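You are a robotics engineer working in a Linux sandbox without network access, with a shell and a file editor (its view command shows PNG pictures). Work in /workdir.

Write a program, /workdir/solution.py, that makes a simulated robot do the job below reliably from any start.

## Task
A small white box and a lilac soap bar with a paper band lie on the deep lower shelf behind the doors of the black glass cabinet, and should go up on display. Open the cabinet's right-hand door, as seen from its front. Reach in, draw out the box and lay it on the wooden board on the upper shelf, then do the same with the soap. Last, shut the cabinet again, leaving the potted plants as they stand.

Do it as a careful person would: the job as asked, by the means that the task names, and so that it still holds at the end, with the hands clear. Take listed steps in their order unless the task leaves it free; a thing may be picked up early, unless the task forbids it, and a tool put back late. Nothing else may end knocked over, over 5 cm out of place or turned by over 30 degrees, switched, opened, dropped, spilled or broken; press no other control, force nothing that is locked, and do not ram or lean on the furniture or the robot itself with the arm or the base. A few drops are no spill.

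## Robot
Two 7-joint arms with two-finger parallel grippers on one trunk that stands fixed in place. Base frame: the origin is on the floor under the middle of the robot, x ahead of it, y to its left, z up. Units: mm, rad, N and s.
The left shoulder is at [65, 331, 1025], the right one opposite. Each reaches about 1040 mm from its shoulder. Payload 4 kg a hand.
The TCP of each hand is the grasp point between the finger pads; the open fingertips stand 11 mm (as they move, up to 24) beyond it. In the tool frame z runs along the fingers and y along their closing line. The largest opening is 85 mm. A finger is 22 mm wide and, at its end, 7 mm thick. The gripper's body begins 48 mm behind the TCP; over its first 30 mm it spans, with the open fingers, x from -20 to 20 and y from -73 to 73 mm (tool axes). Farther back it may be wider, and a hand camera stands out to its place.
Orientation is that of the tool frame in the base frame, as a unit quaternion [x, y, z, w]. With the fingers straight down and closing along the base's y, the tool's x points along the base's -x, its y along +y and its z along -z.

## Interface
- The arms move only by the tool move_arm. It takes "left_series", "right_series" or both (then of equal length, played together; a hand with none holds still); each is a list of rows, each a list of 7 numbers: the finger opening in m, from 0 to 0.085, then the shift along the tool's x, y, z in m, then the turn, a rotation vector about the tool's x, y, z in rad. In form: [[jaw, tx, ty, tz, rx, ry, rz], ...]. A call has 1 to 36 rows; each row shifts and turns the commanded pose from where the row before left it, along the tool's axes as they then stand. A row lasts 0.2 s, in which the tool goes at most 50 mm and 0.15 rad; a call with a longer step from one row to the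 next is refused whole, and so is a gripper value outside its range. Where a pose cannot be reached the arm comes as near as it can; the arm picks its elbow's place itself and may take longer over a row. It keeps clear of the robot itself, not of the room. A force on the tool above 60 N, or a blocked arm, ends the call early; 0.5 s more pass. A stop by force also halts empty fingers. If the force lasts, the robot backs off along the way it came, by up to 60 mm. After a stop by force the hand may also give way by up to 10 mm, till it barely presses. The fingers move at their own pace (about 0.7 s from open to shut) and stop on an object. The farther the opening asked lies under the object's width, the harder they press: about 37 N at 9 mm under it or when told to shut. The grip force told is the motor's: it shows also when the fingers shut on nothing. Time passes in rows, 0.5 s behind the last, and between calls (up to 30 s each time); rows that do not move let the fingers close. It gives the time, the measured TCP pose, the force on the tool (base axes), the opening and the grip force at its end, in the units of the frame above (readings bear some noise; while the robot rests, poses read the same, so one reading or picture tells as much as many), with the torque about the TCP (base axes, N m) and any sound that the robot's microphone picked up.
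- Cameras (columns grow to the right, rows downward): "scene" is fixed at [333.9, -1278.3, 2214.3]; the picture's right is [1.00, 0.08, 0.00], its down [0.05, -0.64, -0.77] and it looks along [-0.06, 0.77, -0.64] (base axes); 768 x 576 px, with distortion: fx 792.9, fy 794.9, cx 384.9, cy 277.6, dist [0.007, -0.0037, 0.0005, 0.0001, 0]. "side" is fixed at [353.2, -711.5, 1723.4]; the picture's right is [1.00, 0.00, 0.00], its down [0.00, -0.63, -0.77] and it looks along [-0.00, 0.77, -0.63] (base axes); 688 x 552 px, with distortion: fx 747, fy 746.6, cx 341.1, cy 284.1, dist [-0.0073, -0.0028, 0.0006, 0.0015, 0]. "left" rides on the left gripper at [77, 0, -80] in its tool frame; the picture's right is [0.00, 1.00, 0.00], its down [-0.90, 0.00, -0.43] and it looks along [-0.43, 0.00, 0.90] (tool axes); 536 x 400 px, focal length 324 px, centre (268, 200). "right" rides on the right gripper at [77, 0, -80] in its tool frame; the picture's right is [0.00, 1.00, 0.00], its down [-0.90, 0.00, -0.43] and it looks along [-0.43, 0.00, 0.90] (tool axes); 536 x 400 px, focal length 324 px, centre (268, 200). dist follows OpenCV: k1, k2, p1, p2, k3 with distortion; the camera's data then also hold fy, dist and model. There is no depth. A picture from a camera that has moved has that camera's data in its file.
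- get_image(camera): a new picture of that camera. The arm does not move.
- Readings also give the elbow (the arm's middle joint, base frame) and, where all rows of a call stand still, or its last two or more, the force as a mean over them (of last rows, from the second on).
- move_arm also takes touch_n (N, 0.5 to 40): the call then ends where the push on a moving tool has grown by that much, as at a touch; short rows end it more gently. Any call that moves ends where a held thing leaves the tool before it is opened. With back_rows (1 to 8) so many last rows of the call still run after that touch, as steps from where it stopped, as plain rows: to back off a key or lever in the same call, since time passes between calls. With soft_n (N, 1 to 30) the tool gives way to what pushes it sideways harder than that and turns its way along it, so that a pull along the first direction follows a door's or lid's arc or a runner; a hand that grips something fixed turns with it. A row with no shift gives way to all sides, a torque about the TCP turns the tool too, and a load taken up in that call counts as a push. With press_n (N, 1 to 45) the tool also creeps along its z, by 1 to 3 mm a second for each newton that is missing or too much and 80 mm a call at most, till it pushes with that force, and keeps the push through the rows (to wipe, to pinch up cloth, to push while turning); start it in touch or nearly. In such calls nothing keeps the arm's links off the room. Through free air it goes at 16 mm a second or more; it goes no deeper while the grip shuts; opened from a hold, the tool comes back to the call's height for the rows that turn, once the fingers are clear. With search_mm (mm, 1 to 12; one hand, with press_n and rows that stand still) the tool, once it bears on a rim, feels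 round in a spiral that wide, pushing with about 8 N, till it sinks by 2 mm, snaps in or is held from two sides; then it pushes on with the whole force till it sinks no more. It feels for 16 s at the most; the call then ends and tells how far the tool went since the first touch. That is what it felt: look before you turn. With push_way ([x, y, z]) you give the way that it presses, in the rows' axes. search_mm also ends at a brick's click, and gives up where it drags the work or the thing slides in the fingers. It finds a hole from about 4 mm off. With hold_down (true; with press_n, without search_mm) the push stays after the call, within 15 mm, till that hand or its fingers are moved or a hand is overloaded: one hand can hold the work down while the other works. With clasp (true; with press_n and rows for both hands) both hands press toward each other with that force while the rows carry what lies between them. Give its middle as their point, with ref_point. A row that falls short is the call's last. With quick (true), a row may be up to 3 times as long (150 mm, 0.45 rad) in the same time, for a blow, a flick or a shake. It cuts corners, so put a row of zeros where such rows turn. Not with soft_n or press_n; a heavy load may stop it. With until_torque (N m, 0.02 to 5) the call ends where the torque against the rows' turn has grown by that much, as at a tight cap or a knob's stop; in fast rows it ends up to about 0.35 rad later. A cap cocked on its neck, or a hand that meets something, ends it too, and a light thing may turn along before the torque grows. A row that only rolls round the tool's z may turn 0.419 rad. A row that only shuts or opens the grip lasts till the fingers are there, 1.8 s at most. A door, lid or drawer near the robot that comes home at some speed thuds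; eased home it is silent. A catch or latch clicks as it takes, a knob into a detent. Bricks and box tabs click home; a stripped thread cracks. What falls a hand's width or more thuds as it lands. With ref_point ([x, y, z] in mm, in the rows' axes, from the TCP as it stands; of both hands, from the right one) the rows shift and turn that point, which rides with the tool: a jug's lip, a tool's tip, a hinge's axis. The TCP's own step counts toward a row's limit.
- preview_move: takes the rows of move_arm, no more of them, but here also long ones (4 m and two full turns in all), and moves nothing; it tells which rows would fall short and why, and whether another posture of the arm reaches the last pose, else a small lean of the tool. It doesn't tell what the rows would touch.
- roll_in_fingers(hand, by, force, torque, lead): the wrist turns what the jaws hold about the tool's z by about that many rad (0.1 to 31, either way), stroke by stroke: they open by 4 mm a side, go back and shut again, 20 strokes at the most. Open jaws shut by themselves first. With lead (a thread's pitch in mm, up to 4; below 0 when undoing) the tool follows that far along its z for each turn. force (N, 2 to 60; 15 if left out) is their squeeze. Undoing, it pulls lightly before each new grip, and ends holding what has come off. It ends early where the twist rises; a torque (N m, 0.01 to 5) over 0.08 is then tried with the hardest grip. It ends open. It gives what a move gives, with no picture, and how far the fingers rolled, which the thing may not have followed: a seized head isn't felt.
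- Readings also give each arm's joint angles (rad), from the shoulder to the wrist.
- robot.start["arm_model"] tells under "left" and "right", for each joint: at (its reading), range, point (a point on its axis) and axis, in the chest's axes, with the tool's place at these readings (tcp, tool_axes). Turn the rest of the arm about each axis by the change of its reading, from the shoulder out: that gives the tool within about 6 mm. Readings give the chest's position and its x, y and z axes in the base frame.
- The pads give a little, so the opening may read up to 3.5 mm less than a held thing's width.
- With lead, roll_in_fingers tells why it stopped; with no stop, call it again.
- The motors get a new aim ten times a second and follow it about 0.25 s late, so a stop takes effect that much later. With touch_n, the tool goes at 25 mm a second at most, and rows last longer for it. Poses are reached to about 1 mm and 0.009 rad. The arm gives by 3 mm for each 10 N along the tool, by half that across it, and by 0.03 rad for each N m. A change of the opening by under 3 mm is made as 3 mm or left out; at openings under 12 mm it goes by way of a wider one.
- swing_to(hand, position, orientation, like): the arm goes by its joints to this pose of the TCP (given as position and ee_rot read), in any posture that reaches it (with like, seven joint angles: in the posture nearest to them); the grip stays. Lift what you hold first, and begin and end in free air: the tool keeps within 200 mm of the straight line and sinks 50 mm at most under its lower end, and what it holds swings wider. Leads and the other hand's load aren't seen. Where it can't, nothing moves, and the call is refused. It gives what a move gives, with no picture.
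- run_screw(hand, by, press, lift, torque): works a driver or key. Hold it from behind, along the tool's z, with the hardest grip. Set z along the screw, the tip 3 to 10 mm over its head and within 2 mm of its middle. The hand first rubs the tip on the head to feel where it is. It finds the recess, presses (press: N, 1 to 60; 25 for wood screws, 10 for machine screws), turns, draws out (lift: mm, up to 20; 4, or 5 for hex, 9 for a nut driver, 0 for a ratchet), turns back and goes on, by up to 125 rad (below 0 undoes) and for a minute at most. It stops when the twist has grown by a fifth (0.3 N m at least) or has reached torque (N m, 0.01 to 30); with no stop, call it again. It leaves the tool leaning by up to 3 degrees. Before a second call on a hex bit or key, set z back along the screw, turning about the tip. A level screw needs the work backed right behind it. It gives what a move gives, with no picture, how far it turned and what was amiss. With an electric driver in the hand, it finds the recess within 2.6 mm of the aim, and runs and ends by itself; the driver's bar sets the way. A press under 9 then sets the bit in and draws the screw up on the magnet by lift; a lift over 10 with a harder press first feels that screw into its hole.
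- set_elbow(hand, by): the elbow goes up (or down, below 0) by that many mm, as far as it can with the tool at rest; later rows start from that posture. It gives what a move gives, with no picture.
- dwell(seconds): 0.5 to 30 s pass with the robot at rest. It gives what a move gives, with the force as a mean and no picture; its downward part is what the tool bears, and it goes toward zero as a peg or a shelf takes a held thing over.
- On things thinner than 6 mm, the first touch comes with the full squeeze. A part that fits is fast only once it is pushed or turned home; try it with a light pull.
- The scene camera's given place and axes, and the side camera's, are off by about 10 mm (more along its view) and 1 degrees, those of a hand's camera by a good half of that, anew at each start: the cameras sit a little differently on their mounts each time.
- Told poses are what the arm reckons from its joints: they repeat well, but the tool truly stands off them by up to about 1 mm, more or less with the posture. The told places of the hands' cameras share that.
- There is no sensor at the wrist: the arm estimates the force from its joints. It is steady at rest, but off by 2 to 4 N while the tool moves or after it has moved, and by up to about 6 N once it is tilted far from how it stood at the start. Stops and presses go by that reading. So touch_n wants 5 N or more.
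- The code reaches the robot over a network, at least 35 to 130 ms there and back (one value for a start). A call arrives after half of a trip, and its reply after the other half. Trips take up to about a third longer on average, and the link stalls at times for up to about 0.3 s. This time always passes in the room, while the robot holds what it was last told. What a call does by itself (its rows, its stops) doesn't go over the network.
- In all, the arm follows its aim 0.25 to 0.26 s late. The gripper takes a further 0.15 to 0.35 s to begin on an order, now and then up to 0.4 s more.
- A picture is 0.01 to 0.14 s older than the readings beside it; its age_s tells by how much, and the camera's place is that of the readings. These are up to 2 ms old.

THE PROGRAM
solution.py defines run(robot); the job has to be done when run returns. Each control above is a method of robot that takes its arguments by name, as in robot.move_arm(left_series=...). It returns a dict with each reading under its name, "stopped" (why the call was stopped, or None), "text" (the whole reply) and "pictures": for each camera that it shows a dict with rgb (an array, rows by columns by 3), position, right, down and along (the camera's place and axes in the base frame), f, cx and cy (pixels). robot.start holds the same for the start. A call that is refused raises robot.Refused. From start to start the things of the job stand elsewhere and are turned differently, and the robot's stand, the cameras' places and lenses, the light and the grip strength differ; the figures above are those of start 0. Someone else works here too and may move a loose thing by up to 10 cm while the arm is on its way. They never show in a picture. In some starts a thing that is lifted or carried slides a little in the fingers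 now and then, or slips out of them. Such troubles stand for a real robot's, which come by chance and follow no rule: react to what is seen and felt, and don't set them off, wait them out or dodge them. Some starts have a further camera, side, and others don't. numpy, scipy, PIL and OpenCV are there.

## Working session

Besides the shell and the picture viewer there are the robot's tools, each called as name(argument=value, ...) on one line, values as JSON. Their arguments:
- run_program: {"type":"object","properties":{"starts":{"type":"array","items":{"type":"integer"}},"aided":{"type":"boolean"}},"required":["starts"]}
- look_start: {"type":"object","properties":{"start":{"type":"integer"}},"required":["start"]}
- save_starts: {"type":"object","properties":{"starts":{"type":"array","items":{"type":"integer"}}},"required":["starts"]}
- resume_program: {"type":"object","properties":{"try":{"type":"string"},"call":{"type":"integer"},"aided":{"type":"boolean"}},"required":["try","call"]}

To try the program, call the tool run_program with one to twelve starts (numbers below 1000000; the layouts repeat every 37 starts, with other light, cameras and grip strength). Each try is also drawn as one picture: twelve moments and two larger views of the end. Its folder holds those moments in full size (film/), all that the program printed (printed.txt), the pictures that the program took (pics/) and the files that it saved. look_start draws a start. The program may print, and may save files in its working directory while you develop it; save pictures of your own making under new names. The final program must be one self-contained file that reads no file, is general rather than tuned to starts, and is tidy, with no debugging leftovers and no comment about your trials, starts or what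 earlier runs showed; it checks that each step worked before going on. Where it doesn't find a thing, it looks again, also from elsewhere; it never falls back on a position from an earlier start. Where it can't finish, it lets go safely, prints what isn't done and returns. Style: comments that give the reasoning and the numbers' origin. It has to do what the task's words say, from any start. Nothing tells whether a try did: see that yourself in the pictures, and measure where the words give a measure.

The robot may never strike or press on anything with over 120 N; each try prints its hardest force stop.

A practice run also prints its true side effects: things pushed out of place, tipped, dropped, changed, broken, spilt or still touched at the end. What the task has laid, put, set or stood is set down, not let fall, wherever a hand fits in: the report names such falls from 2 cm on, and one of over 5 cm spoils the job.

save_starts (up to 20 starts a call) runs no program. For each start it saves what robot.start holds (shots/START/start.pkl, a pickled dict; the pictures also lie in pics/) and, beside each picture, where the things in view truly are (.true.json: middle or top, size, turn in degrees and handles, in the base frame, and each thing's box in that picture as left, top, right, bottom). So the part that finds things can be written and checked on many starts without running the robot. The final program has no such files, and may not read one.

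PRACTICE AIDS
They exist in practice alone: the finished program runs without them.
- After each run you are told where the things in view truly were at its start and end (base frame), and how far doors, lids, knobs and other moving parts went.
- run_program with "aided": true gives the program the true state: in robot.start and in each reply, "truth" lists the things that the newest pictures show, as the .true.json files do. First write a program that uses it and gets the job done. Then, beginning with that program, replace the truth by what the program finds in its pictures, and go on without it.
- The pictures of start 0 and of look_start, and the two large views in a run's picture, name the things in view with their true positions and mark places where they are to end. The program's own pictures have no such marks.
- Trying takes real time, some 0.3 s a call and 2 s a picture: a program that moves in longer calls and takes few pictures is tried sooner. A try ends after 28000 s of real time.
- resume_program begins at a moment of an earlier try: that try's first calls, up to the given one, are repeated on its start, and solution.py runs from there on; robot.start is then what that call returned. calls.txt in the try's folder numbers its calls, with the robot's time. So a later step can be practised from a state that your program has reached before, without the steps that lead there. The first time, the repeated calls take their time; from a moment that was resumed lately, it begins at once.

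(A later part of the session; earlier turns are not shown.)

run_program(starts=[40,41,44,48,49,51,52,53,54,56,57,59], aided=true)

```text
start 40: the program ran to its end; ended at 165 s after 74 calls; force stops 0; side effects: none; picture: runs/024_start40/film.png
truly, at the start (base frame, mm): glass plant cabinet near door middle [479.0, 2.0, 1047.0], turned to 0.0 degrees (shut 0.0, open 105.0); tape refill box middle [734.0, 50.0, 756.0], turned 0.0 degrees; serving board middle [633.0, -41.0, 1056.0], turned -55.0 degrees; lavender soap middle [727.0, -41.0, 756.0], turned 172.0 degrees; glass plant cabinet far door middle [479.0, 338.0, 1047.0], turned to 0.0 degrees (shut 0.0, open 105.0); tiny pilea middle [584.0, 306.0, 1100.0], turned -45.0 degrees; tiny fern middle [679.0, 180.0, 1105.0], turned -43.0 degrees; tiny fern middle [610.0, 426.0, 1107.0], turned 160.0 degrees; golden monstera middle [470.0, 186.0, 1741.0], turned 0.0 degrees
truly, at the end (base frame, mm): glass plant cabinet near door middle [479.0, 2.0, 1047.0], turned to -0.0 degrees (shut 0.0, open 105.0); tape refill box middle [664.0, -75.0, 1076.0], turned -4.0 degrees; serving board middle [633.0, -41.0, 1056.0], turned -54.0 degrees; lavender soap middle [610.0, 7.0, 1076.0], turned 180.0 degrees; glass plant cabinet far door middle [479.0, 338.0, 1047.0], turned to 0.0 degrees (shut 0.0, open 105.0); tiny pilea middle [584.0, 306.0, 1100.0], turned -45.0 degrees; tiny fern middle [679.0, 180.0, 1105.0], turned -43.0 degrees; tiny pothos middle [603.0, 179.0, 795.0], turned 51.0 degrees
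truly, parts that move: glass plant cabinet near door turns from 0 (shut) to 105 (open) degrees: 0 at the start, 0 to 90.3 on the way, -0 at the end; glass plant cabinet far door turns from 0 (shut) to 105 (open) degrees: 0 at the start, 0 to 0 on the way, 0 at the end
STOPPED stopped in row 12 (left hand): the force on the tool changed by as much as was asked; the commanded pose now lies on the row's line, as far along as the tool got [-0.7 -0.4  1.6]
STOPPED stopped in row 9 (left hand): the force on the tool changed by as much as was asked; the commanded pose now lies on the row's line, as far along as the tool got [-1.  -1.9  1.4]
STOPPED stopped in row 4 (left hand): the force on the tool changed by as much as was asked; the commanded pose now lies on the row's line, as far along as the tool got [-0.9 -1.6  2.2]
STOPPED stopped in row 9 (right hand): the force on the tool changed by as much as was asked; the commanded pose now lies on the row's line, as far along as the tool got [-5.6  0.6  4.7]
Done: box and soap lie on the board, and the door is shut.

start 41: the program ran to its end; ended at 264 s after 136 calls; force stops 0; side effects: none; picture: runs/024_start41/film.png
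truly, at the start (base frame, mm): glass plant cabinet near door middle [529.0, 152.0, 1047.0], turned to 0.0 degrees (shut 0.0, open 105.0); tape refill box middle [755.0, 214.0, 756.0], turned 158.0 degrees; serving board middle [764.0, 125.0, 1056.0], turned -94.0 degrees; lavender soap middle [770.0, 114.0, 756.0], turned -90.0 degrees; glass plant cabinet far door middle [529.0, 488.0, 1047.0], turned to 0.0 degrees (shut 0.0, open 105.0); tiny pilea middle [633.0, 456.0, 1100.0], turned -45.0 degrees
truly, at the end (base frame, mm): glass plant cabinet near door middle [529.0, 152.0, 1047.0], turned to -0.0 degrees (shut 0.0, open 105.0); tape refill box middle [813.0, 261.0, 756.0], turned 159.0 degrees; serving board middle [764.0, 125.0, 1056.0], turned -94.0 degrees; lavender soap middle [760.0, 73.0, 756.0], turned -92.0 degrees; glass plant cabinet far door middle [529.0, 488.0, 1047.0], turned to 0.0 degrees (shut 0.0, open 105.0); tiny pilea middle [633.0, 456.0, 1100.0], turned -45.0 degrees; tiny fern middle [728.0, 330.0, 1105.0], turned -43.0 degrees; tiny pothos middle [652.0, 329.0, 795.0], turned 51.0 degrees
truly, parts that move: glass plant cabinet near door turns from 0 (shut) to 105 (open) degrees: 0 at the start, 0 to 90.5 on the way, -0 at the end; glass plant cabinet far door turns from 0 (shut) to 105 (open) degrees: 0 at the start, 0 to 0 on the way, 0 at the end
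Given up: the box could not be gripped
STOPPED stopped in row 9 (right hand): the force on the tool changed by as much as was asked; the commanded pose now lies on the row's line, as far along as the tool got [-1.7 -3.3  6.1]
Not done: the box isn't on the board; the soap isn't on the board

start 44: the program ran to its end; ended at 180 s after 85 calls; force stops 0; side effects: none; picture: runs/024_start44/film.png
truly, at the start (base frame, mm): glass plant cabinet near door middle [549.0, 128.0, 1047.0], turned to 0.0 degrees (shut 0.0, open 105.0); tape refill box middle [702.0, 367.0, 756.0], turned 23.0 degrees; serving board middle [727.0, 157.0, 1056.0], turned 47.0 degrees; lavender soap middle [769.0, 300.0, 756.0], turned 70.0 degrees; glass plant cabinet far door middle [312.0, 365.0, 1047.0], turned to 0.0 degrees (shut 0.0, open 105.0); tiny pilea middle [396.0, 404.0, 1100.0], turned 0.0 degrees; tiny fern middle [553.0, 382.0, 1105.0], turned 2.0 degrees; tiny fern middle [329.0, 508.0, 1107.0], turned -155.0 degrees
truly, at the end (base frame, mm): glass plant cabinet near door middle [549.0, 128.0, 1047.0], turned to 0.0 degrees (shut 0.0, open 105.0); tape refill box middle [691.0, 121.0, 1076.0], turned -4.0 degrees; serving board middle [727.0, 157.0, 1056.0], turned 47.0 degrees; lavender soap middle [748.0, 213.0, 1076.0], turned 18.0 degrees; glass plant cabinet far door middle [312.0, 365.0, 1047.0], turned to 0.0 degrees (shut 0.0, open 105.0); tiny pilea middle [396.0, 404.0, 1100.0], turned 0.0 degrees; tiny fern middle [553.0, 382.0, 1105.0], turned 2.0 degrees; tiny pothos middle [499.0, 328.0, 795.0], turned 96.0 degrees
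truly, parts that move: glass plant cabinet near door turns from 0 (shut) to 105 (open) degrees: 0 at the start, 0 to 90.3 on the way, 0 at the end; glass plant cabinet far door turns from 0 (shut) to 105 (open) degrees: 0 at the start, 0 to 0 on the way, 0 at the end
STOPPED stopped in row 12 (left hand): the force on the tool changed by as much as was asked; the commanded pose now lies on the row's line, as far along as the tool got [0.1 1.5 1.9]
Done: box and soap lie on the board, and the door is shut.

start 48: the program ran to its end; ended at 249 s after 98 calls; force stops 0; side effects: none; picture: runs/024_start48/film.png
truly, at the start (base frame, mm): glass plant cabinet near door middle [529.0, -48.0, 1047.0], turned to 0.0 degrees (shut 0.0, open 105.0); tape refill box middle [775.0, 9.0, 756.0], turned 103.0 degrees; serving board middle [666.0, -85.0, 1056.0], turned -40.0 degrees; lavender soap middle [748.0, -116.0, 756.0], turned -32.0 degrees; glass plant cabinet far door middle [529.0, 288.0, 1047.0], turned to 0.0 degrees (shut 0.0, open 105.0); tiny pilea middle [642.0, 256.0, 1100.0], turned -45.0 degrees; tiny fern middle [668.0, 376.0, 1107.0], turned 160.0 degrees; tiny fern middle [737.0, 130.0, 1105.0], turned -43.0 degrees
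truly, at the end (base frame, mm): glass plant cabinet near door middle [529.0, -48.0, 1047.0], turned to 0.0 degrees (shut 0.0, open 105.0); tape refill box middle [694.0, -128.0, 1076.0], turned -5.0 degrees; serving board middle [666.0, -85.0, 1056.0], turned -40.0 degrees; lavender soap middle [646.0, -43.0, 1076.0], turned -17.0 degrees; glass plant cabinet far door middle [529.0, 288.0, 1047.0], turned to 0.0 degrees (shut 0.0, open 105.0); tiny pilea middle [642.0, 256.0, 1100.0], turned -45.0 degrees; tiny fern middle [737.0, 130.0, 1105.0], turned -43.0 degrees; tiny pothos middle [661.0, 129.0, 795.0], turned 51.0 degrees
truly, parts that move: glass plant cabinet near door turns from 0 (shut) to 105 (open) degrees: 0 at the start, 0 to 90.4 on the way, 0 at the end; glass plant cabinet far door turns from 0 (shut) to 105 (open) degrees: 0 at the start, 0 to 0 on the way, 0 at the end
STOPPED stopped in row 9 (right hand): the force on the tool changed by as much as was asked; the commanded pose now lies on the row's line, as far along as the tool got [-3.  -1.  -0.4]
Done: box and soap lie on the board, and the door is shut.

start 49: the program ran to its end; ended at 237 s after 99 calls; force stops 0; side effects: none; picture: runs/024_start49/film.png
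truly, at the start (base frame, mm): glass plant cabinet near door middle [529.0, -48.0, 1047.0], turned to 0.0 degrees (shut 0.0, open 105.0); tape refill box middle [775.0, -7.0, 756.0], turned 149.0 degrees; serving board middle [637.0, -104.0, 1056.0], turned 86.0 degrees; lavender soap middle [760.0, -122.0, 756.0], turned 48.0 degrees; glass plant cabinet far door middle [529.0, 288.0, 1047.0], turned to 0.0 degrees (shut 0.0, open 105.0); tiny pilea middle [653.0, 256.0, 1100.0], turned -45.0 degrees; tiny fern middle [679.0, 376.0, 1107.0], turned 160.0 degrees; tiny fern middle [748.0, 130.0, 1105.0], turned -43.0 degrees
truly, at the end (base frame, mm): glass plant cabinet near door middle [529.0, -48.0, 1047.0], turned to -0.0 degrees (shut 0.0, open 105.0); tape refill box middle [648.0, -33.0, 1076.0], turned 179.0 degrees; serving board middle [637.0, -104.0, 1056.0], turned 86.0 degrees; lavender soap middle [641.0, -140.0, 1076.0], turned 59.0 degrees; glass plant cabinet far door middle [529.0, 288.0, 1047.0], turned to 0.0 degrees (shut 0.0, open 105.0); tiny pilea middle [653.0, 256.0, 1100.0], turned -45.0 degrees; tiny fern middle [748.0, 130.0, 1105.0], turned -43.0 degrees; tiny pothos middle [672.0, 129.0, 795.0], turned 51.0 degrees; tiny fern middle [679.0, 376.0, 1107.0], turned 160.0 degrees
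truly, parts that move: glass plant cabinet near door turns from 0 (shut) to 105 (open) degrees: 0 at the start, 0 to 90.3 on the way, -0 at the end; glass plant cabinet far door turns from 0 (shut) to 105 (open) degrees: 0 at the start, 0 to 0 on the way, 0 at the end
STOPPED stopped in row 7 (right hand): the force on the tool changed by as much as was asked; the commanded pose now lies on the row's line, as far along as the tool got [ 2.3  0.5 -2.4]
Done: box and soap lie on the board, and the door is shut.

start 51: the program ran to its end; ended at 177 s after 83 calls; force stops 0; side effects: none; picture: runs/024_start51/film.png
truly, at the start (base frame, mm): glass plant cabinet near door middle [549.0, 128.0, 1047.0], turned to 0.0 degrees (shut 0.0, open 105.0); tape refill box middle [696.0, 358.0, 756.0], turned -91.0 degrees; serving board middle [701.0, 169.0, 1056.0], turned -128.0 degrees; lavender soap middle [789.0, 297.0, 756.0], turned -88.0 degrees; tiny pothos middle [510.0, 338.0, 795.0], turned 96.0 degrees; tiny fern middle [487.0, 492.0, 799.0], turned -4.0 degrees
truly, at the end (base frame, mm): glass plant cabinet near door middle [549.0, 128.0, 1047.0], turned to 0.0 degrees (shut 0.0, open 105.0); tape refill box middle [682.0, 129.0, 1076.0], turned -174.0 degrees; serving board middle [701.0, 169.0, 1056.0], turned -128.0 degrees; lavender soap middle [728.0, 228.0, 1076.0], turned -69.0 degrees; glass plant cabinet far door middle [312.0, 365.0, 1047.0], turned to 0.0 degrees (shut 0.0, open 105.0); tiny pilea middle [406.0, 415.0, 1100.0], turned 0.0 degrees; tiny fern middle [340.0, 519.0, 1107.0], turned -155.0 degrees; tiny fern middle [564.0, 393.0, 1105.0], turned 2.0 degrees; tiny pothos middle [510.0, 338.0,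 795.0], turned 96.0 degrees; tiny succulent middle [349.0, 529.0, 778.0], turned 52.0 degrees; tiny fern middle [487.0, 492.0, 799.0], turned -4.0 degrees
truly, parts that move: glass plant cabinet near door turns from 0 (shut) to 105 (open) degrees: 0 at the start, 0 to 90.2 on the way, 0 at the end; glass plant cabinet far door turns from 0 (shut) to 105 (open) degrees: 0 at the start, 0 to 0 on the way, 0 at the end
STOPPED stopped in row 9 (right hand): the force on the tool changed by as much as was asked; the commanded pose now lies on the row's line, as far along as the tool got [-0.1 -6.2  1.3]
Done: box and soap lie on the board, and the door is shut.

start 52: the program ran to its end; ended at 196 s after 98 calls; force stops 0; side effects: none; picture: runs/024_start52/film.png
truly, at the start (base frame, mm): glass plant cabinet near door middle [579.0, -98.0, 1047.0], turned to 0.0 degrees (shut 0.0, open 105.0); tape refill box middle [790.0, -53.0, 756.0], turned 1.0 degrees; serving board middle [800.0, -111.0, 1056.0], turned 152.0 degrees; lavender soap middle [800.0, -124.0, 756.0], turned 18.0 degrees; glass plant cabinet far door middle [579.0, 238.0, 1047.0], turned to 0.0 degrees (shut 0.0, open 105.0); tiny pilea middle [663.0, 206.0, 1100.0], turned -45.0 degrees; tiny fern middle [758.0, 80.0, 1105.0], turned -43.0 degrees; tiny fern middle [689.0, 326.0, 1107.0], turned 160.0 degrees
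truly, at the end (base frame, mm): glass plant cabinet near door middle [579.0, -98.0, 1047.0], turned to 0.0 degrees (shut 0.0, open 105.0); tape refill box middle [849.0, -119.0, 1076.0], turned -17.0 degrees; serving board middle [800.0, -111.0, 1056.0], turned 152.0 degrees; lavender soap middle [744.0, -107.0, 1076.0], turned -16.0 degrees; glass plant cabinet far door middle [579.0, 238.0, 1047.0], turned to -0.0 degrees (shut 0.0, open 105.0); tiny pilea middle [663.0, 206.0, 1100.0], turned -45.0 degrees; tiny fern middle [689.0, 326.0, 1107.0], turned 160.0 degrees; tiny fern middle [758.0, 80.0, 1105.0], turned -43.0 degrees; tiny pothos middle [682.0, 79.0, 795.0], turned 51.0 degrees; tiny succulent middle [704.0, 327.0, 778.0], turned 7.0 degrees; tiny fern middle [774.0, 204.0, 799.0], turned -49.0 degrees
truly, parts that move: glass plant cabinet near door turns from 0 (shut) to 105 (open) degrees: 0 at the start, 0 to 100.3 on the way, 0 at the end; glass plant cabinet far door turns from 0 (shut) to 105 (open) degrees: 0 at the start, 0 to 0 on the way, -0 at the end
Done: box and soap lie on the board, and the door is shut.

start 53: the program ran to its end; ended at 197 s after 88 calls; force stops 0; side effects: none; picture: runs/024_start53/film.png
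truly, at the start (base frame, mm): glass plant cabinet near door middle [549.0, 340.0, 1047.0], turned to 0.0 degrees (shut 0.0, open 105.0); tape refill box middle [697.0, 555.0, 756.0], turned 45.0 degrees; serving board middle [818.0, 477.0, 1056.0], turned 49.0 degrees; lavender soap middle [806.0, 503.0, 756.0], turned -12.0 degrees; glass plant cabinet far door middle [312.0, 577.0, 1047.0], turned to 0.0 degrees (shut 0.0, open 105.0); tiny pilea middle [409.0, 630.0, 1100.0], turned 0.0 degrees
truly, at the end (base frame, mm): glass plant cabinet near door middle [549.0, 340.0, 1047.0], turned to 0.0 degrees (shut 0.0, open 105.0); tape refill box middle [846.0, 512.0, 1076.0], turned 41.0 degrees; serving board middle [818.0, 477.0, 1056.0], turned 49.0 degrees; lavender soap middle [773.0, 438.0, 1076.0], turned 41.0 degrees; glass plant cabinet far door middle [312.0, 577.0, 1047.0], turned to 0.0 degrees (shut 0.0, open 105.0); tiny pilea middle [409.0, 630.0, 1100.0], turned 0.0 degrees; tiny fern middle [566.0, 608.0, 1105.0], turned 2.0 degrees; tiny pothos middle [513.0, 553.0, 795.0], turned 96.0 degrees
truly, parts that move: glass plant cabinet near door turns from 0 (shut) to 105 (open) degrees: 0 at the start, 0 to 90.3 on the way, 0 at the end; glass plant cabinet far door turns from 0 (shut) to 105 (open) degrees: 0 at the start, 0 to 0 on the way, 0 at the end
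STOPPED stopped in row 6 (left hand): the held thing left the tool; the commanded pose is now the measured one [ 5.8 -1.6 -3.3]
DROPPED at [110.2 127.8 834.3] stopped in row 6 (left hand): the held thing left the tool; the commanded pose is now the measured one None
STOPPED stopped in row 12 (left hand): the force on the tool changed by as much as was asked; the commanded pose now lies on the row's line, as far along as the tool got [ 3.5  0.2 -0.8]
STOPPED stopped in row 12 (left hand): the force on the tool changed by as much as was asked; the commanded pose now lies on the row's line, as far along as the tool got [ 5.7 -0.6 -2.7]
STOPPED stopped in row 9 (right hand): the force on the tool changed by as much as was asked; the commanded pose now lies on the row's line, as far along as the tool got [-1.3  4.7  1.6]
Done: box and soap lie on the board, and the door is shut.

start 54: the program ran to its end; ended at 203 s after 89 calls; force stops 0; side effects: none; picture: runs/024_start54/film.png
truly, at the start (base frame, mm): glass plant cabinet near door middle [529.0, -48.0, 1047.0], turned to 0.0 degrees (shut 0.0, open 105.0); tape refill box middle [794.0, -6.0, 756.0], turned -166.0 degrees; serving board middle [727.0, -99.0, 1056.0], turned 26.0 degrees; lavender soap middle [759.0, -116.0, 756.0], turned -71.0 degrees; glass plant cabinet far door middle [529.0, 288.0, 1047.0], turned to 0.0 degrees (shut 0.0, open 105.0); tiny pilea middle [635.0, 256.0, 1100.0], turned -45.0 degrees; tiny fern middle [730.0, 130.0, 1105.0], turned -43.0 degrees; tiny fern middle [662.0, 376.0, 1107.0], turned 160.0 degrees
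truly, at the end (base frame, mm): glass plant cabinet near door middle [529.0, -48.0, 1047.0], turned to -0.0 degrees (shut 0.0, open 105.0); tape refill box middle [771.0, -75.0, 1076.0], turned 162.0 degrees; serving board middle [727.0, -99.0, 1056.0], turned 26.0 degrees; lavender soap middle [688.0, -126.0, 1076.0], turned -28.0 degrees; glass plant cabinet far door middle [529.0, 288.0, 1047.0], turned to 0.0 degrees (shut 0.0, open 105.0); tiny pilea middle [635.0, 256.0, 1100.0], turned -45.0 degrees; tiny fern middle [662.0, 376.0, 1107.0], turned 160.0 degrees; tiny fern middle [730.0, 130.0, 1105.0], turned -43.0 degrees; tiny pothos middle [654.0, 129.0, 795.0], turned 51.0 degrees; tiny succulent middle [676.0, 377.0, 778.0], turned 7.0 degrees
truly, parts that move: glass plant cabinet near door turns from 0 (shut) to 105 (open) degrees: 0 at the start, 0 to 90.2 on the way, -0 at the end; glass plant cabinet far door turns from 0 (shut) to 105 (open) degrees: 0 at the start, 0 to 0 on the way, 0 at the end
Done: box and soap lie on the board, and the door is shut.

start 56: the program ran to its end; ended at 232 s after 126 calls; force stops 0; side effects: none; picture: runs/024_start56/film.png
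truly, at the start (base frame, mm): glass plant cabinet near door middle [514.0, 163.0, 1047.0], turned to 0.0 degrees (shut 0.0, open 105.0); tape refill box middle [670.0, 404.0, 756.0], turned -91.0 degrees; serving board middle [631.0, 201.0, 1056.0], turned -55.0 degrees; lavender soap middle [762.0, 333.0, 756.0], turned 63.0 degrees; tiny pothos middle [495.0, 422.0, 795.0], turned 96.0 degrees
truly, at the end (base frame, mm): glass plant cabinet near door middle [514.0, 163.0, 1047.0], turned to -0.0 degrees (shut 0.0, open 105.0); tape refill box middle [630.0, 486.0, 756.0], turned -91.0 degrees; serving board middle [631.0, 201.0, 1056.0], turned -55.0 degrees; lavender soap middle [743.0, 253.0, 756.0], turned 61.0 degrees; glass plant cabinet far door middle [277.0, 400.0, 1047.0], turned to 0.0 degrees (shut 0.0, open 105.0); tiny pilea middle [391.0, 499.0, 1100.0], turned 0.0 degrees; tiny fern middle [549.0, 477.0, 1105.0], turned 2.0 degrees
truly, parts that move: glass plant cabinet near door turns from 0 (shut) to 105 (open) degrees: 0 at the start, 0 to 90.1 on the way, -0 at the end; glass plant cabinet far door turns from 0 (shut) to 105 (open) degrees: 0 at the start, 0 to 0 on the way, 0 at the end
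Given up: the box could not be gripped
Not done: the box isn't on the board; the soap isn't on the board

start 57: the program ran to its end; ended at 20 s after 3 calls; force stops 1, the hardest at 84 N; side effects: none; picture: runs/024_start57/film.png
truly, at the start (base frame, mm): glass plant cabinet near door middle [549.0, 128.0, 1047.0], turned to 0.0 degrees (shut 0.0, open 105.0); tape refill box middle [689.0, 362.0, 756.0], turned -21.0 degrees; serving board middle [679.0, 185.0, 1056.0], turned 114.0 degrees; lavender soap middle [807.0, 293.0, 756.0], turned 55.0 degrees; tiny pothos middle [516.0, 345.0, 795.0], turned 96.0 degrees; stool middle [840.0, -263.0, 223.0], turned 55.0 degrees
truly, at the end (base frame, mm): glass plant cabinet near door middle [549.0, 128.0, 1047.0], turned to 0.0 degrees (shut 0.0, open 105.0); tape refill box middle [689.0, 362.0, 756.0], turned -21.0 degrees; serving board middle [679.0, 185.0, 1056.0], turned 114.0 degrees; lavender soap middle [807.0, 293.0, 756.0], turned 55.0 degrees; stool middle [840.0, -263.0, 223.0], turned 55.0 degrees
truly, parts that move: glass plant cabinet near door turns from 0 (shut) to 105 (open) degrees: 0 at the start, 0 to 0 on the way, 0 at the end
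STOPPED stopped in row 4 (left hand): the force on the tool passed its limit at 84 N (the readings are from after the stop); the commanded pose is now the measured one [0.4 0.4 1. ]
Given up: the left arm finds no place to wait
Not done: the box isn't on the board; the soap isn't on the board

start 59: the program ran to its end; ended at 199 s after 93 calls; force stops 0; side effects: none; picture: runs/024_start59/film.png
truly, at the start (base frame, mm): glass plant cabinet near door middle [549.0, 128.0, 1047.0], turned to 0.0 degrees (shut 0.0, open 105.0); tape refill box middle [709.0, 331.0, 756.0], turned -136.0 degrees; serving board middle [690.0, 192.0, 1056.0], turned -36.0 degrees; lavender soap middle [790.0, 296.0, 756.0], turned 68.0 degrees; tiny pothos middle [558.0, 359.0, 795.0], turned 96.0 degrees
truly, at the end (base frame, mm): glass plant cabinet near door middle [549.0, 128.0, 1047.0], turned to -0.0 degrees (shut 0.0, open 105.0); tape refill box middle [646.0, 226.0, 1076.0], turned -142.0 degrees; serving board middle [690.0, 192.0, 1056.0], turned -36.0 degrees; lavender soap middle [720.0, 163.0, 1076.0], turned 26.0 degrees; glass plant cabinet far door middle [312.0, 365.0, 1047.0], turned to 0.0 degrees (shut 0.0, open 105.0); tiny pilea middle [454.0, 436.0, 1100.0], turned 0.0 degrees; tiny fern middle [612.0, 414.0, 1105.0], turned 2.0 degrees; tiny pothos middle [558.0, 359.0, 795.0], turned 96.0 degrees
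truly, parts that move: glass plant cabinet near door turns from 0 (shut) to 105 (open) degrees: 0 at the start, 0 to 90.1 on the way, -0 at the end; glass plant cabinet far door turns from 0 (shut) to 105 (open) degrees: 0 at the start, 0 to 0 on the way, 0 at the end
STOPPED stopped in row 12 (left hand): the force on the tool changed by as much as was asked; the commanded pose now lies on the row's line, as far along as the tool got [-0.3 -0.5 -2.7]
STOPPED stopped in row 5 (left hand): the held thing left the tool; the commanded pose is now the measured one [-0.7 -0.2 -4.1]
DROPPED at [110.7 162.  834.1] stopped in row 5 (left hand): the held thing left the tool; the commanded pose is now the measured one None
STOPPED stopped in row 9 (right hand): the force on the tool changed by as much as was asked; the commanded pose now lies on the row's line, as far along as the tool got [0.  0.6 2. ]
Done: box and soap lie on the board, and the door is shut.
```

```bash
cd /workdir && cut -c1-170 runs/024_start41/dev.txt | sed -n '12,75p'; echo; cut -c1-170 runs/024_start56/dev.txt | sed -n '12,50p'; echo;  cut -c1-170 runs/024_start57/dev.txt
```

```text
   handle err [-0.4 -2.   0. ] -0.01
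handle 8.2 [-1.8  0.6  0.6]
door 4.0 [-1.   1.2  0.4] 8.2 [0. 0. 0.] None
door 27.7 [-2.4  0.5  1.3] 8.2 [0. 0. 0.] None
door 48.5 [-2.2  4.9 -2.2] 8.2 [0. 0. 0.] None
door 69.2 [ 0.5  3.1 -2.3] 8.2 [0.  0.3 0. ] None
door 90.0 [ 1.   2.4 -2.8] 8.2 [0.  0.3 0. ] None
  seeking board (-30, 180, 1175)
    #1 board [ 241  143 1056] 86 o97 f0.94 err [-0.7  0.2  0. ] 0
  path left share 1.0 rounds 11 cost 2443 t 61.6
    #2 box [232 231 756] -21 o117 f1.00 err [-0.2 -1.4  0. ] 1 | soap [246 132 756] 89 o157 f1.00 err [-1.  -0.5  0. ] -1
  plans [None, 252]
  drag box [232. 231. 756.] -21 to [172. 208. 756.] 0 spread 23.0
    #3 box [290 278 756] -21 o112 f1.00 err [-0.6 -1.1  0. ] -0 | soap [246 133 756] 90 o144 f1.00 err [-1.   1.3  0. ] -0
  plans [None, None, None]
  drag soap [246. 133. 756.] 90 to [256.  90. 756.] -85 spread 50.0
  path left share 1.0 rounds 27 cost 873 t 79.1
   elbow 13 miss 15
    #4 box [289 277 756] -21 o63 f1.00 err [-1.4 -2.1  0. ] -0 | soap [247 132 756] 90 o103 f1.00 err [-0.8  0.3  0. ] -0
   pressing [1.6 3.  0.4]
    #5 box [289 276 756] -21 o27 f1.00 err [-0.9 -3.   0. ] -0 | soap [250  90 756] -87 o95 f1.00 err [-0.3 -0.3  0. ] -0
  plans [None, None, None]
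  drag soap [250.  90. 756.] -87 to [249.  93. 756.] 89 spread 50.0
    #6 box [290 276 756] -21 o34 f1.00 err [-0.8 -2.9  0. ] -0 | soap [250  90 756] -87 o111 f1.00 err [-0.3 -0.2  0. ] -0
   pressing [4.  0.5 1.2]
    #7 soap [243  93 756] -89 o97 f1.00 err [-0.  -0.3  0. ] 0
  plans [None, None, None]
  drag soap [243.  93. 756.] -89 to [244.  85. 756.] 89 spread 50.0
    #8 box [290 276 756] -21 o40 f1.00 err [-0.7 -2.7  0. ] -0 | soap [243  93 756] -89 o103 f1.00 err [-0.1 -0.2  0. ] -0
   pressing [1.4 0.6 0.6]
    #9 soap [240  85 756] 89 o95 f1.00 err [-0.8  0.2  0. ] 0
  plans [None, None, None]
  drag soap [240.  85. 756.] 89 to [245.  82. 756.] 89 spread 55.0
  no path left share 1.0 goals 13 ends [13. 16. 16. 16. 16. 16.]
  path left share 0.7 rounds 113 cost 4100 t 108.9
    #10 soap [239  86 756] 90 o124 f1.00 err [-1.1  0.6  0. ] 1
   pressing [ 3.6 -1.5  2.7]
    #11 soap [239  85 756] -90 o115 f1.00 err [-0.6  0.6  0. ] 0
  plans [None, None, None]
  drag soap [239.  85. 756.] -90 to [246.  81. 756.] -87 spread 55.0
    #12 soap [239  85 756] -90 o112 f1.00 err [-0.7  1.   0. ] 0
   pressing [1.9 0.4 0.9]
    #13 soap [240  82 756] -88 o104 f1.00 err [-0.4  0.8  0. ] -0
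  plans [None, None, None]
  drag soap [240.  82. 756.] -88 to [241.  81. 756.] -86 spread 57.0
    #14 soap [240  82 756] -88 o128 f1.00 err [-0.7  1.1  0. ] -0
   pressing [ 4.4 -0.2  0.6]
    #15 soap [236  83 756] -87 o122 f1.00 err [-0.5  0.3  0. ] -0
  plans [None, None, None]
  drag soap [236.  83. 756.] -87 to [225.  71. 756.] 88 spread 56.0
    #16 soap [236  83 756] -87 o128 f1.00 err [-0.9  0.4  0. ] -0
   pressing [ 4.1 -1.6  0.1]
    #17 soap [221  73 756] 89 o119 f1.00 err [-0.4  0.7  0. ] 0
  plans [None, None, None]
  drag soap [221.  73. 756.] 89 to [225.  77. 756.] -90 spread 56.0
    #18 soap [221  73 756] 89 o131 f1.00 err [-0.6  0.5  0. ] 0
   pressing [ 2.5 -0.6  1.5]
    #19 soap [219  80 756] -89 o115 f1.00 err [-0.3  0.2  0. ] -0
  plans [None, None, None]
  drag soap [219.  80. 756.] -89 to [223.  79. 756.] -88 spread 57.0
    #20 soap [219  81 756] -89 o127 f1.00 err [-0.6  0.4  0. ] -0
   pressing [ 0.3 -0.5  0.3]
    #21 soap [217  82 756] -88 o118 f1.00 err [-0.3  0.2  0. ] -0
  plans [None, None, None]

cabinet [629.4  38.5   0. ] 45.06 [[400, 564], [155, 169], [19, 43], [600, 795], [232, 316]]
   handle err [-1.1 -1.4  0. ] 0.06
handle 8.1 [ 3.2  0.6 -0.5]
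door 4.0 [ 2.2 -1.8 -0.8] 8.1 [0. 0. 0.] None
door 27.7 [ 1.3  0.1 -2.3] 8.1 [0. 0. 0.] None
door 48.5 [ 1.5 -0.4 -0.2] 8.1 [0. 0. 0.] None
door 69.2 [ 2.5 -0.  -1.9] 8.1 [0. 0. 0.] None
door 90.0 [ 0.6  2.5 -2.4] 8.1 [0. 0. 0.] None
  seeking board (-30, 180, 1175)
    #1 board [ 115  113 1056] 80 o94 f1.00 err [-1.2 -1.   0. ] 0
    #2 box [283 228 756] 44 o123 f1.00 err [-4.3 -1.5  0. ] -0 | soap [298 115 756] 18 o167 f1.00 err [-4.3  0.3  0. ] -0
  plans [None, 228]
  drag box [283. 228. 756.] 44 to [202. 203. 756.] 18 spread 23.0
    #3 box [316 314 756] 44 o111 f1.00 err [-1.2 -1.3  0. ] 0 | soap [301 115 756] 18 o88 f1.00 err [-1.1  0.7  0. ] -0
  plans [None, None, None]
  drag soap [301. 115. 756.] 18 to [281. 119. 756.] 18 spread 32.0
    #4 soap [301 114 756] 18 o103 f1.00 err [-1.4 -0.4  0. ] 0
   pressing [-3.   0.5  5. ]
    #5 soap [279 118 756] 19 o91 f1.00 err [-0.  -0.9  0. ] -0
  plans [None, None, None]
  drag soap [279. 118. 756.] 19 to [272. 112. 756.] 15 spread 32.0
    #6 soap [278 118 756] 20 o100 f1.00 err [-0.4 -0.9  0. ] -0
   pressing [-3.5  0.3  5.6]
    #7 soap [270 113 756] 16 o88 f1.00 err [-1.1 -0.2  0. ] -0
  plans [None, None, None]
  drag soap [270. 113. 756.] 16 to [266. 111. 756.] 16 spread 33.0
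  path left share 1.0 rounds 0 cost 124 t 95.3
    #8 soap [270 112 756] 16 o108 f1.00 err [-1.5 -0.4  0. ] 0
   pressing [-3.5  0.4  5.1]
    #9 soap [263 113 756] 16 o99 f1.00 err [-0.7 -0.2  0. ] 0
  plans [None, None, None]
  drag soap [263. 113. 756.] 16 to [258. 108. 756.] 16 spread 32.0
    #10 soap [263 112 756] 16 o97 f1.00 err [-0.9 -0.6  0. ] 0
   pressing [-2.7 -0.8  3.3]
    #11 soap [256 109 756] 16 o89 f1.00 err [-0.4 -0.4  0. ] -0
  plans [None, None, None]
  drag soap [256. 109. 756.] 16 to [242.  89. 756.] 16 spread 33.0
    #12 soap [255 109 756] 16 o101 f1.00 err [-0.7 -0.2  0. ] -0
   pressing [-2.3 -1.4  6.7]

mount right (np.float64(0.9081632653061225), array([ 74. ,  -2.7, -70.1]))
mount left (np.float64(0.91), array([ 76.1,   5.4, -81.9]))
cabinet [664.4   2.8   0. ] 45.03 [[371, 504], [149, 170], [8, 23], [433, 526]]
   handle err [-1.5 -1.8  0. ] 0.03
coverage {'left': np.int64(164), 'right': np.int64(96)}
  path right share 1.0 rounds 1 cost 1237 t 0.0
make way 13
  path left share 1.0 rounds 13 cost 1237 t 0.0
STOPPED stopped in row 4 (left hand): the force on the tool passed its limit at 84 N (the readings are from after the stop); the commanded pose is now the measured one [0
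  no path left share 1.0 goals 2 ends [-40.   9.  -1.]
  no path left share 0.7 goals 2 ends [-40.   9.  -1.]
  no path left share 0.7 goals 2 ends [-40.   9.  -1.]
  no path left share 0.5 goals 2 ends [-40.   9.  -1.]
Given up: the left arm finds no place to wait
Not done: the box isn't on the board; the soap isn't on the board
```

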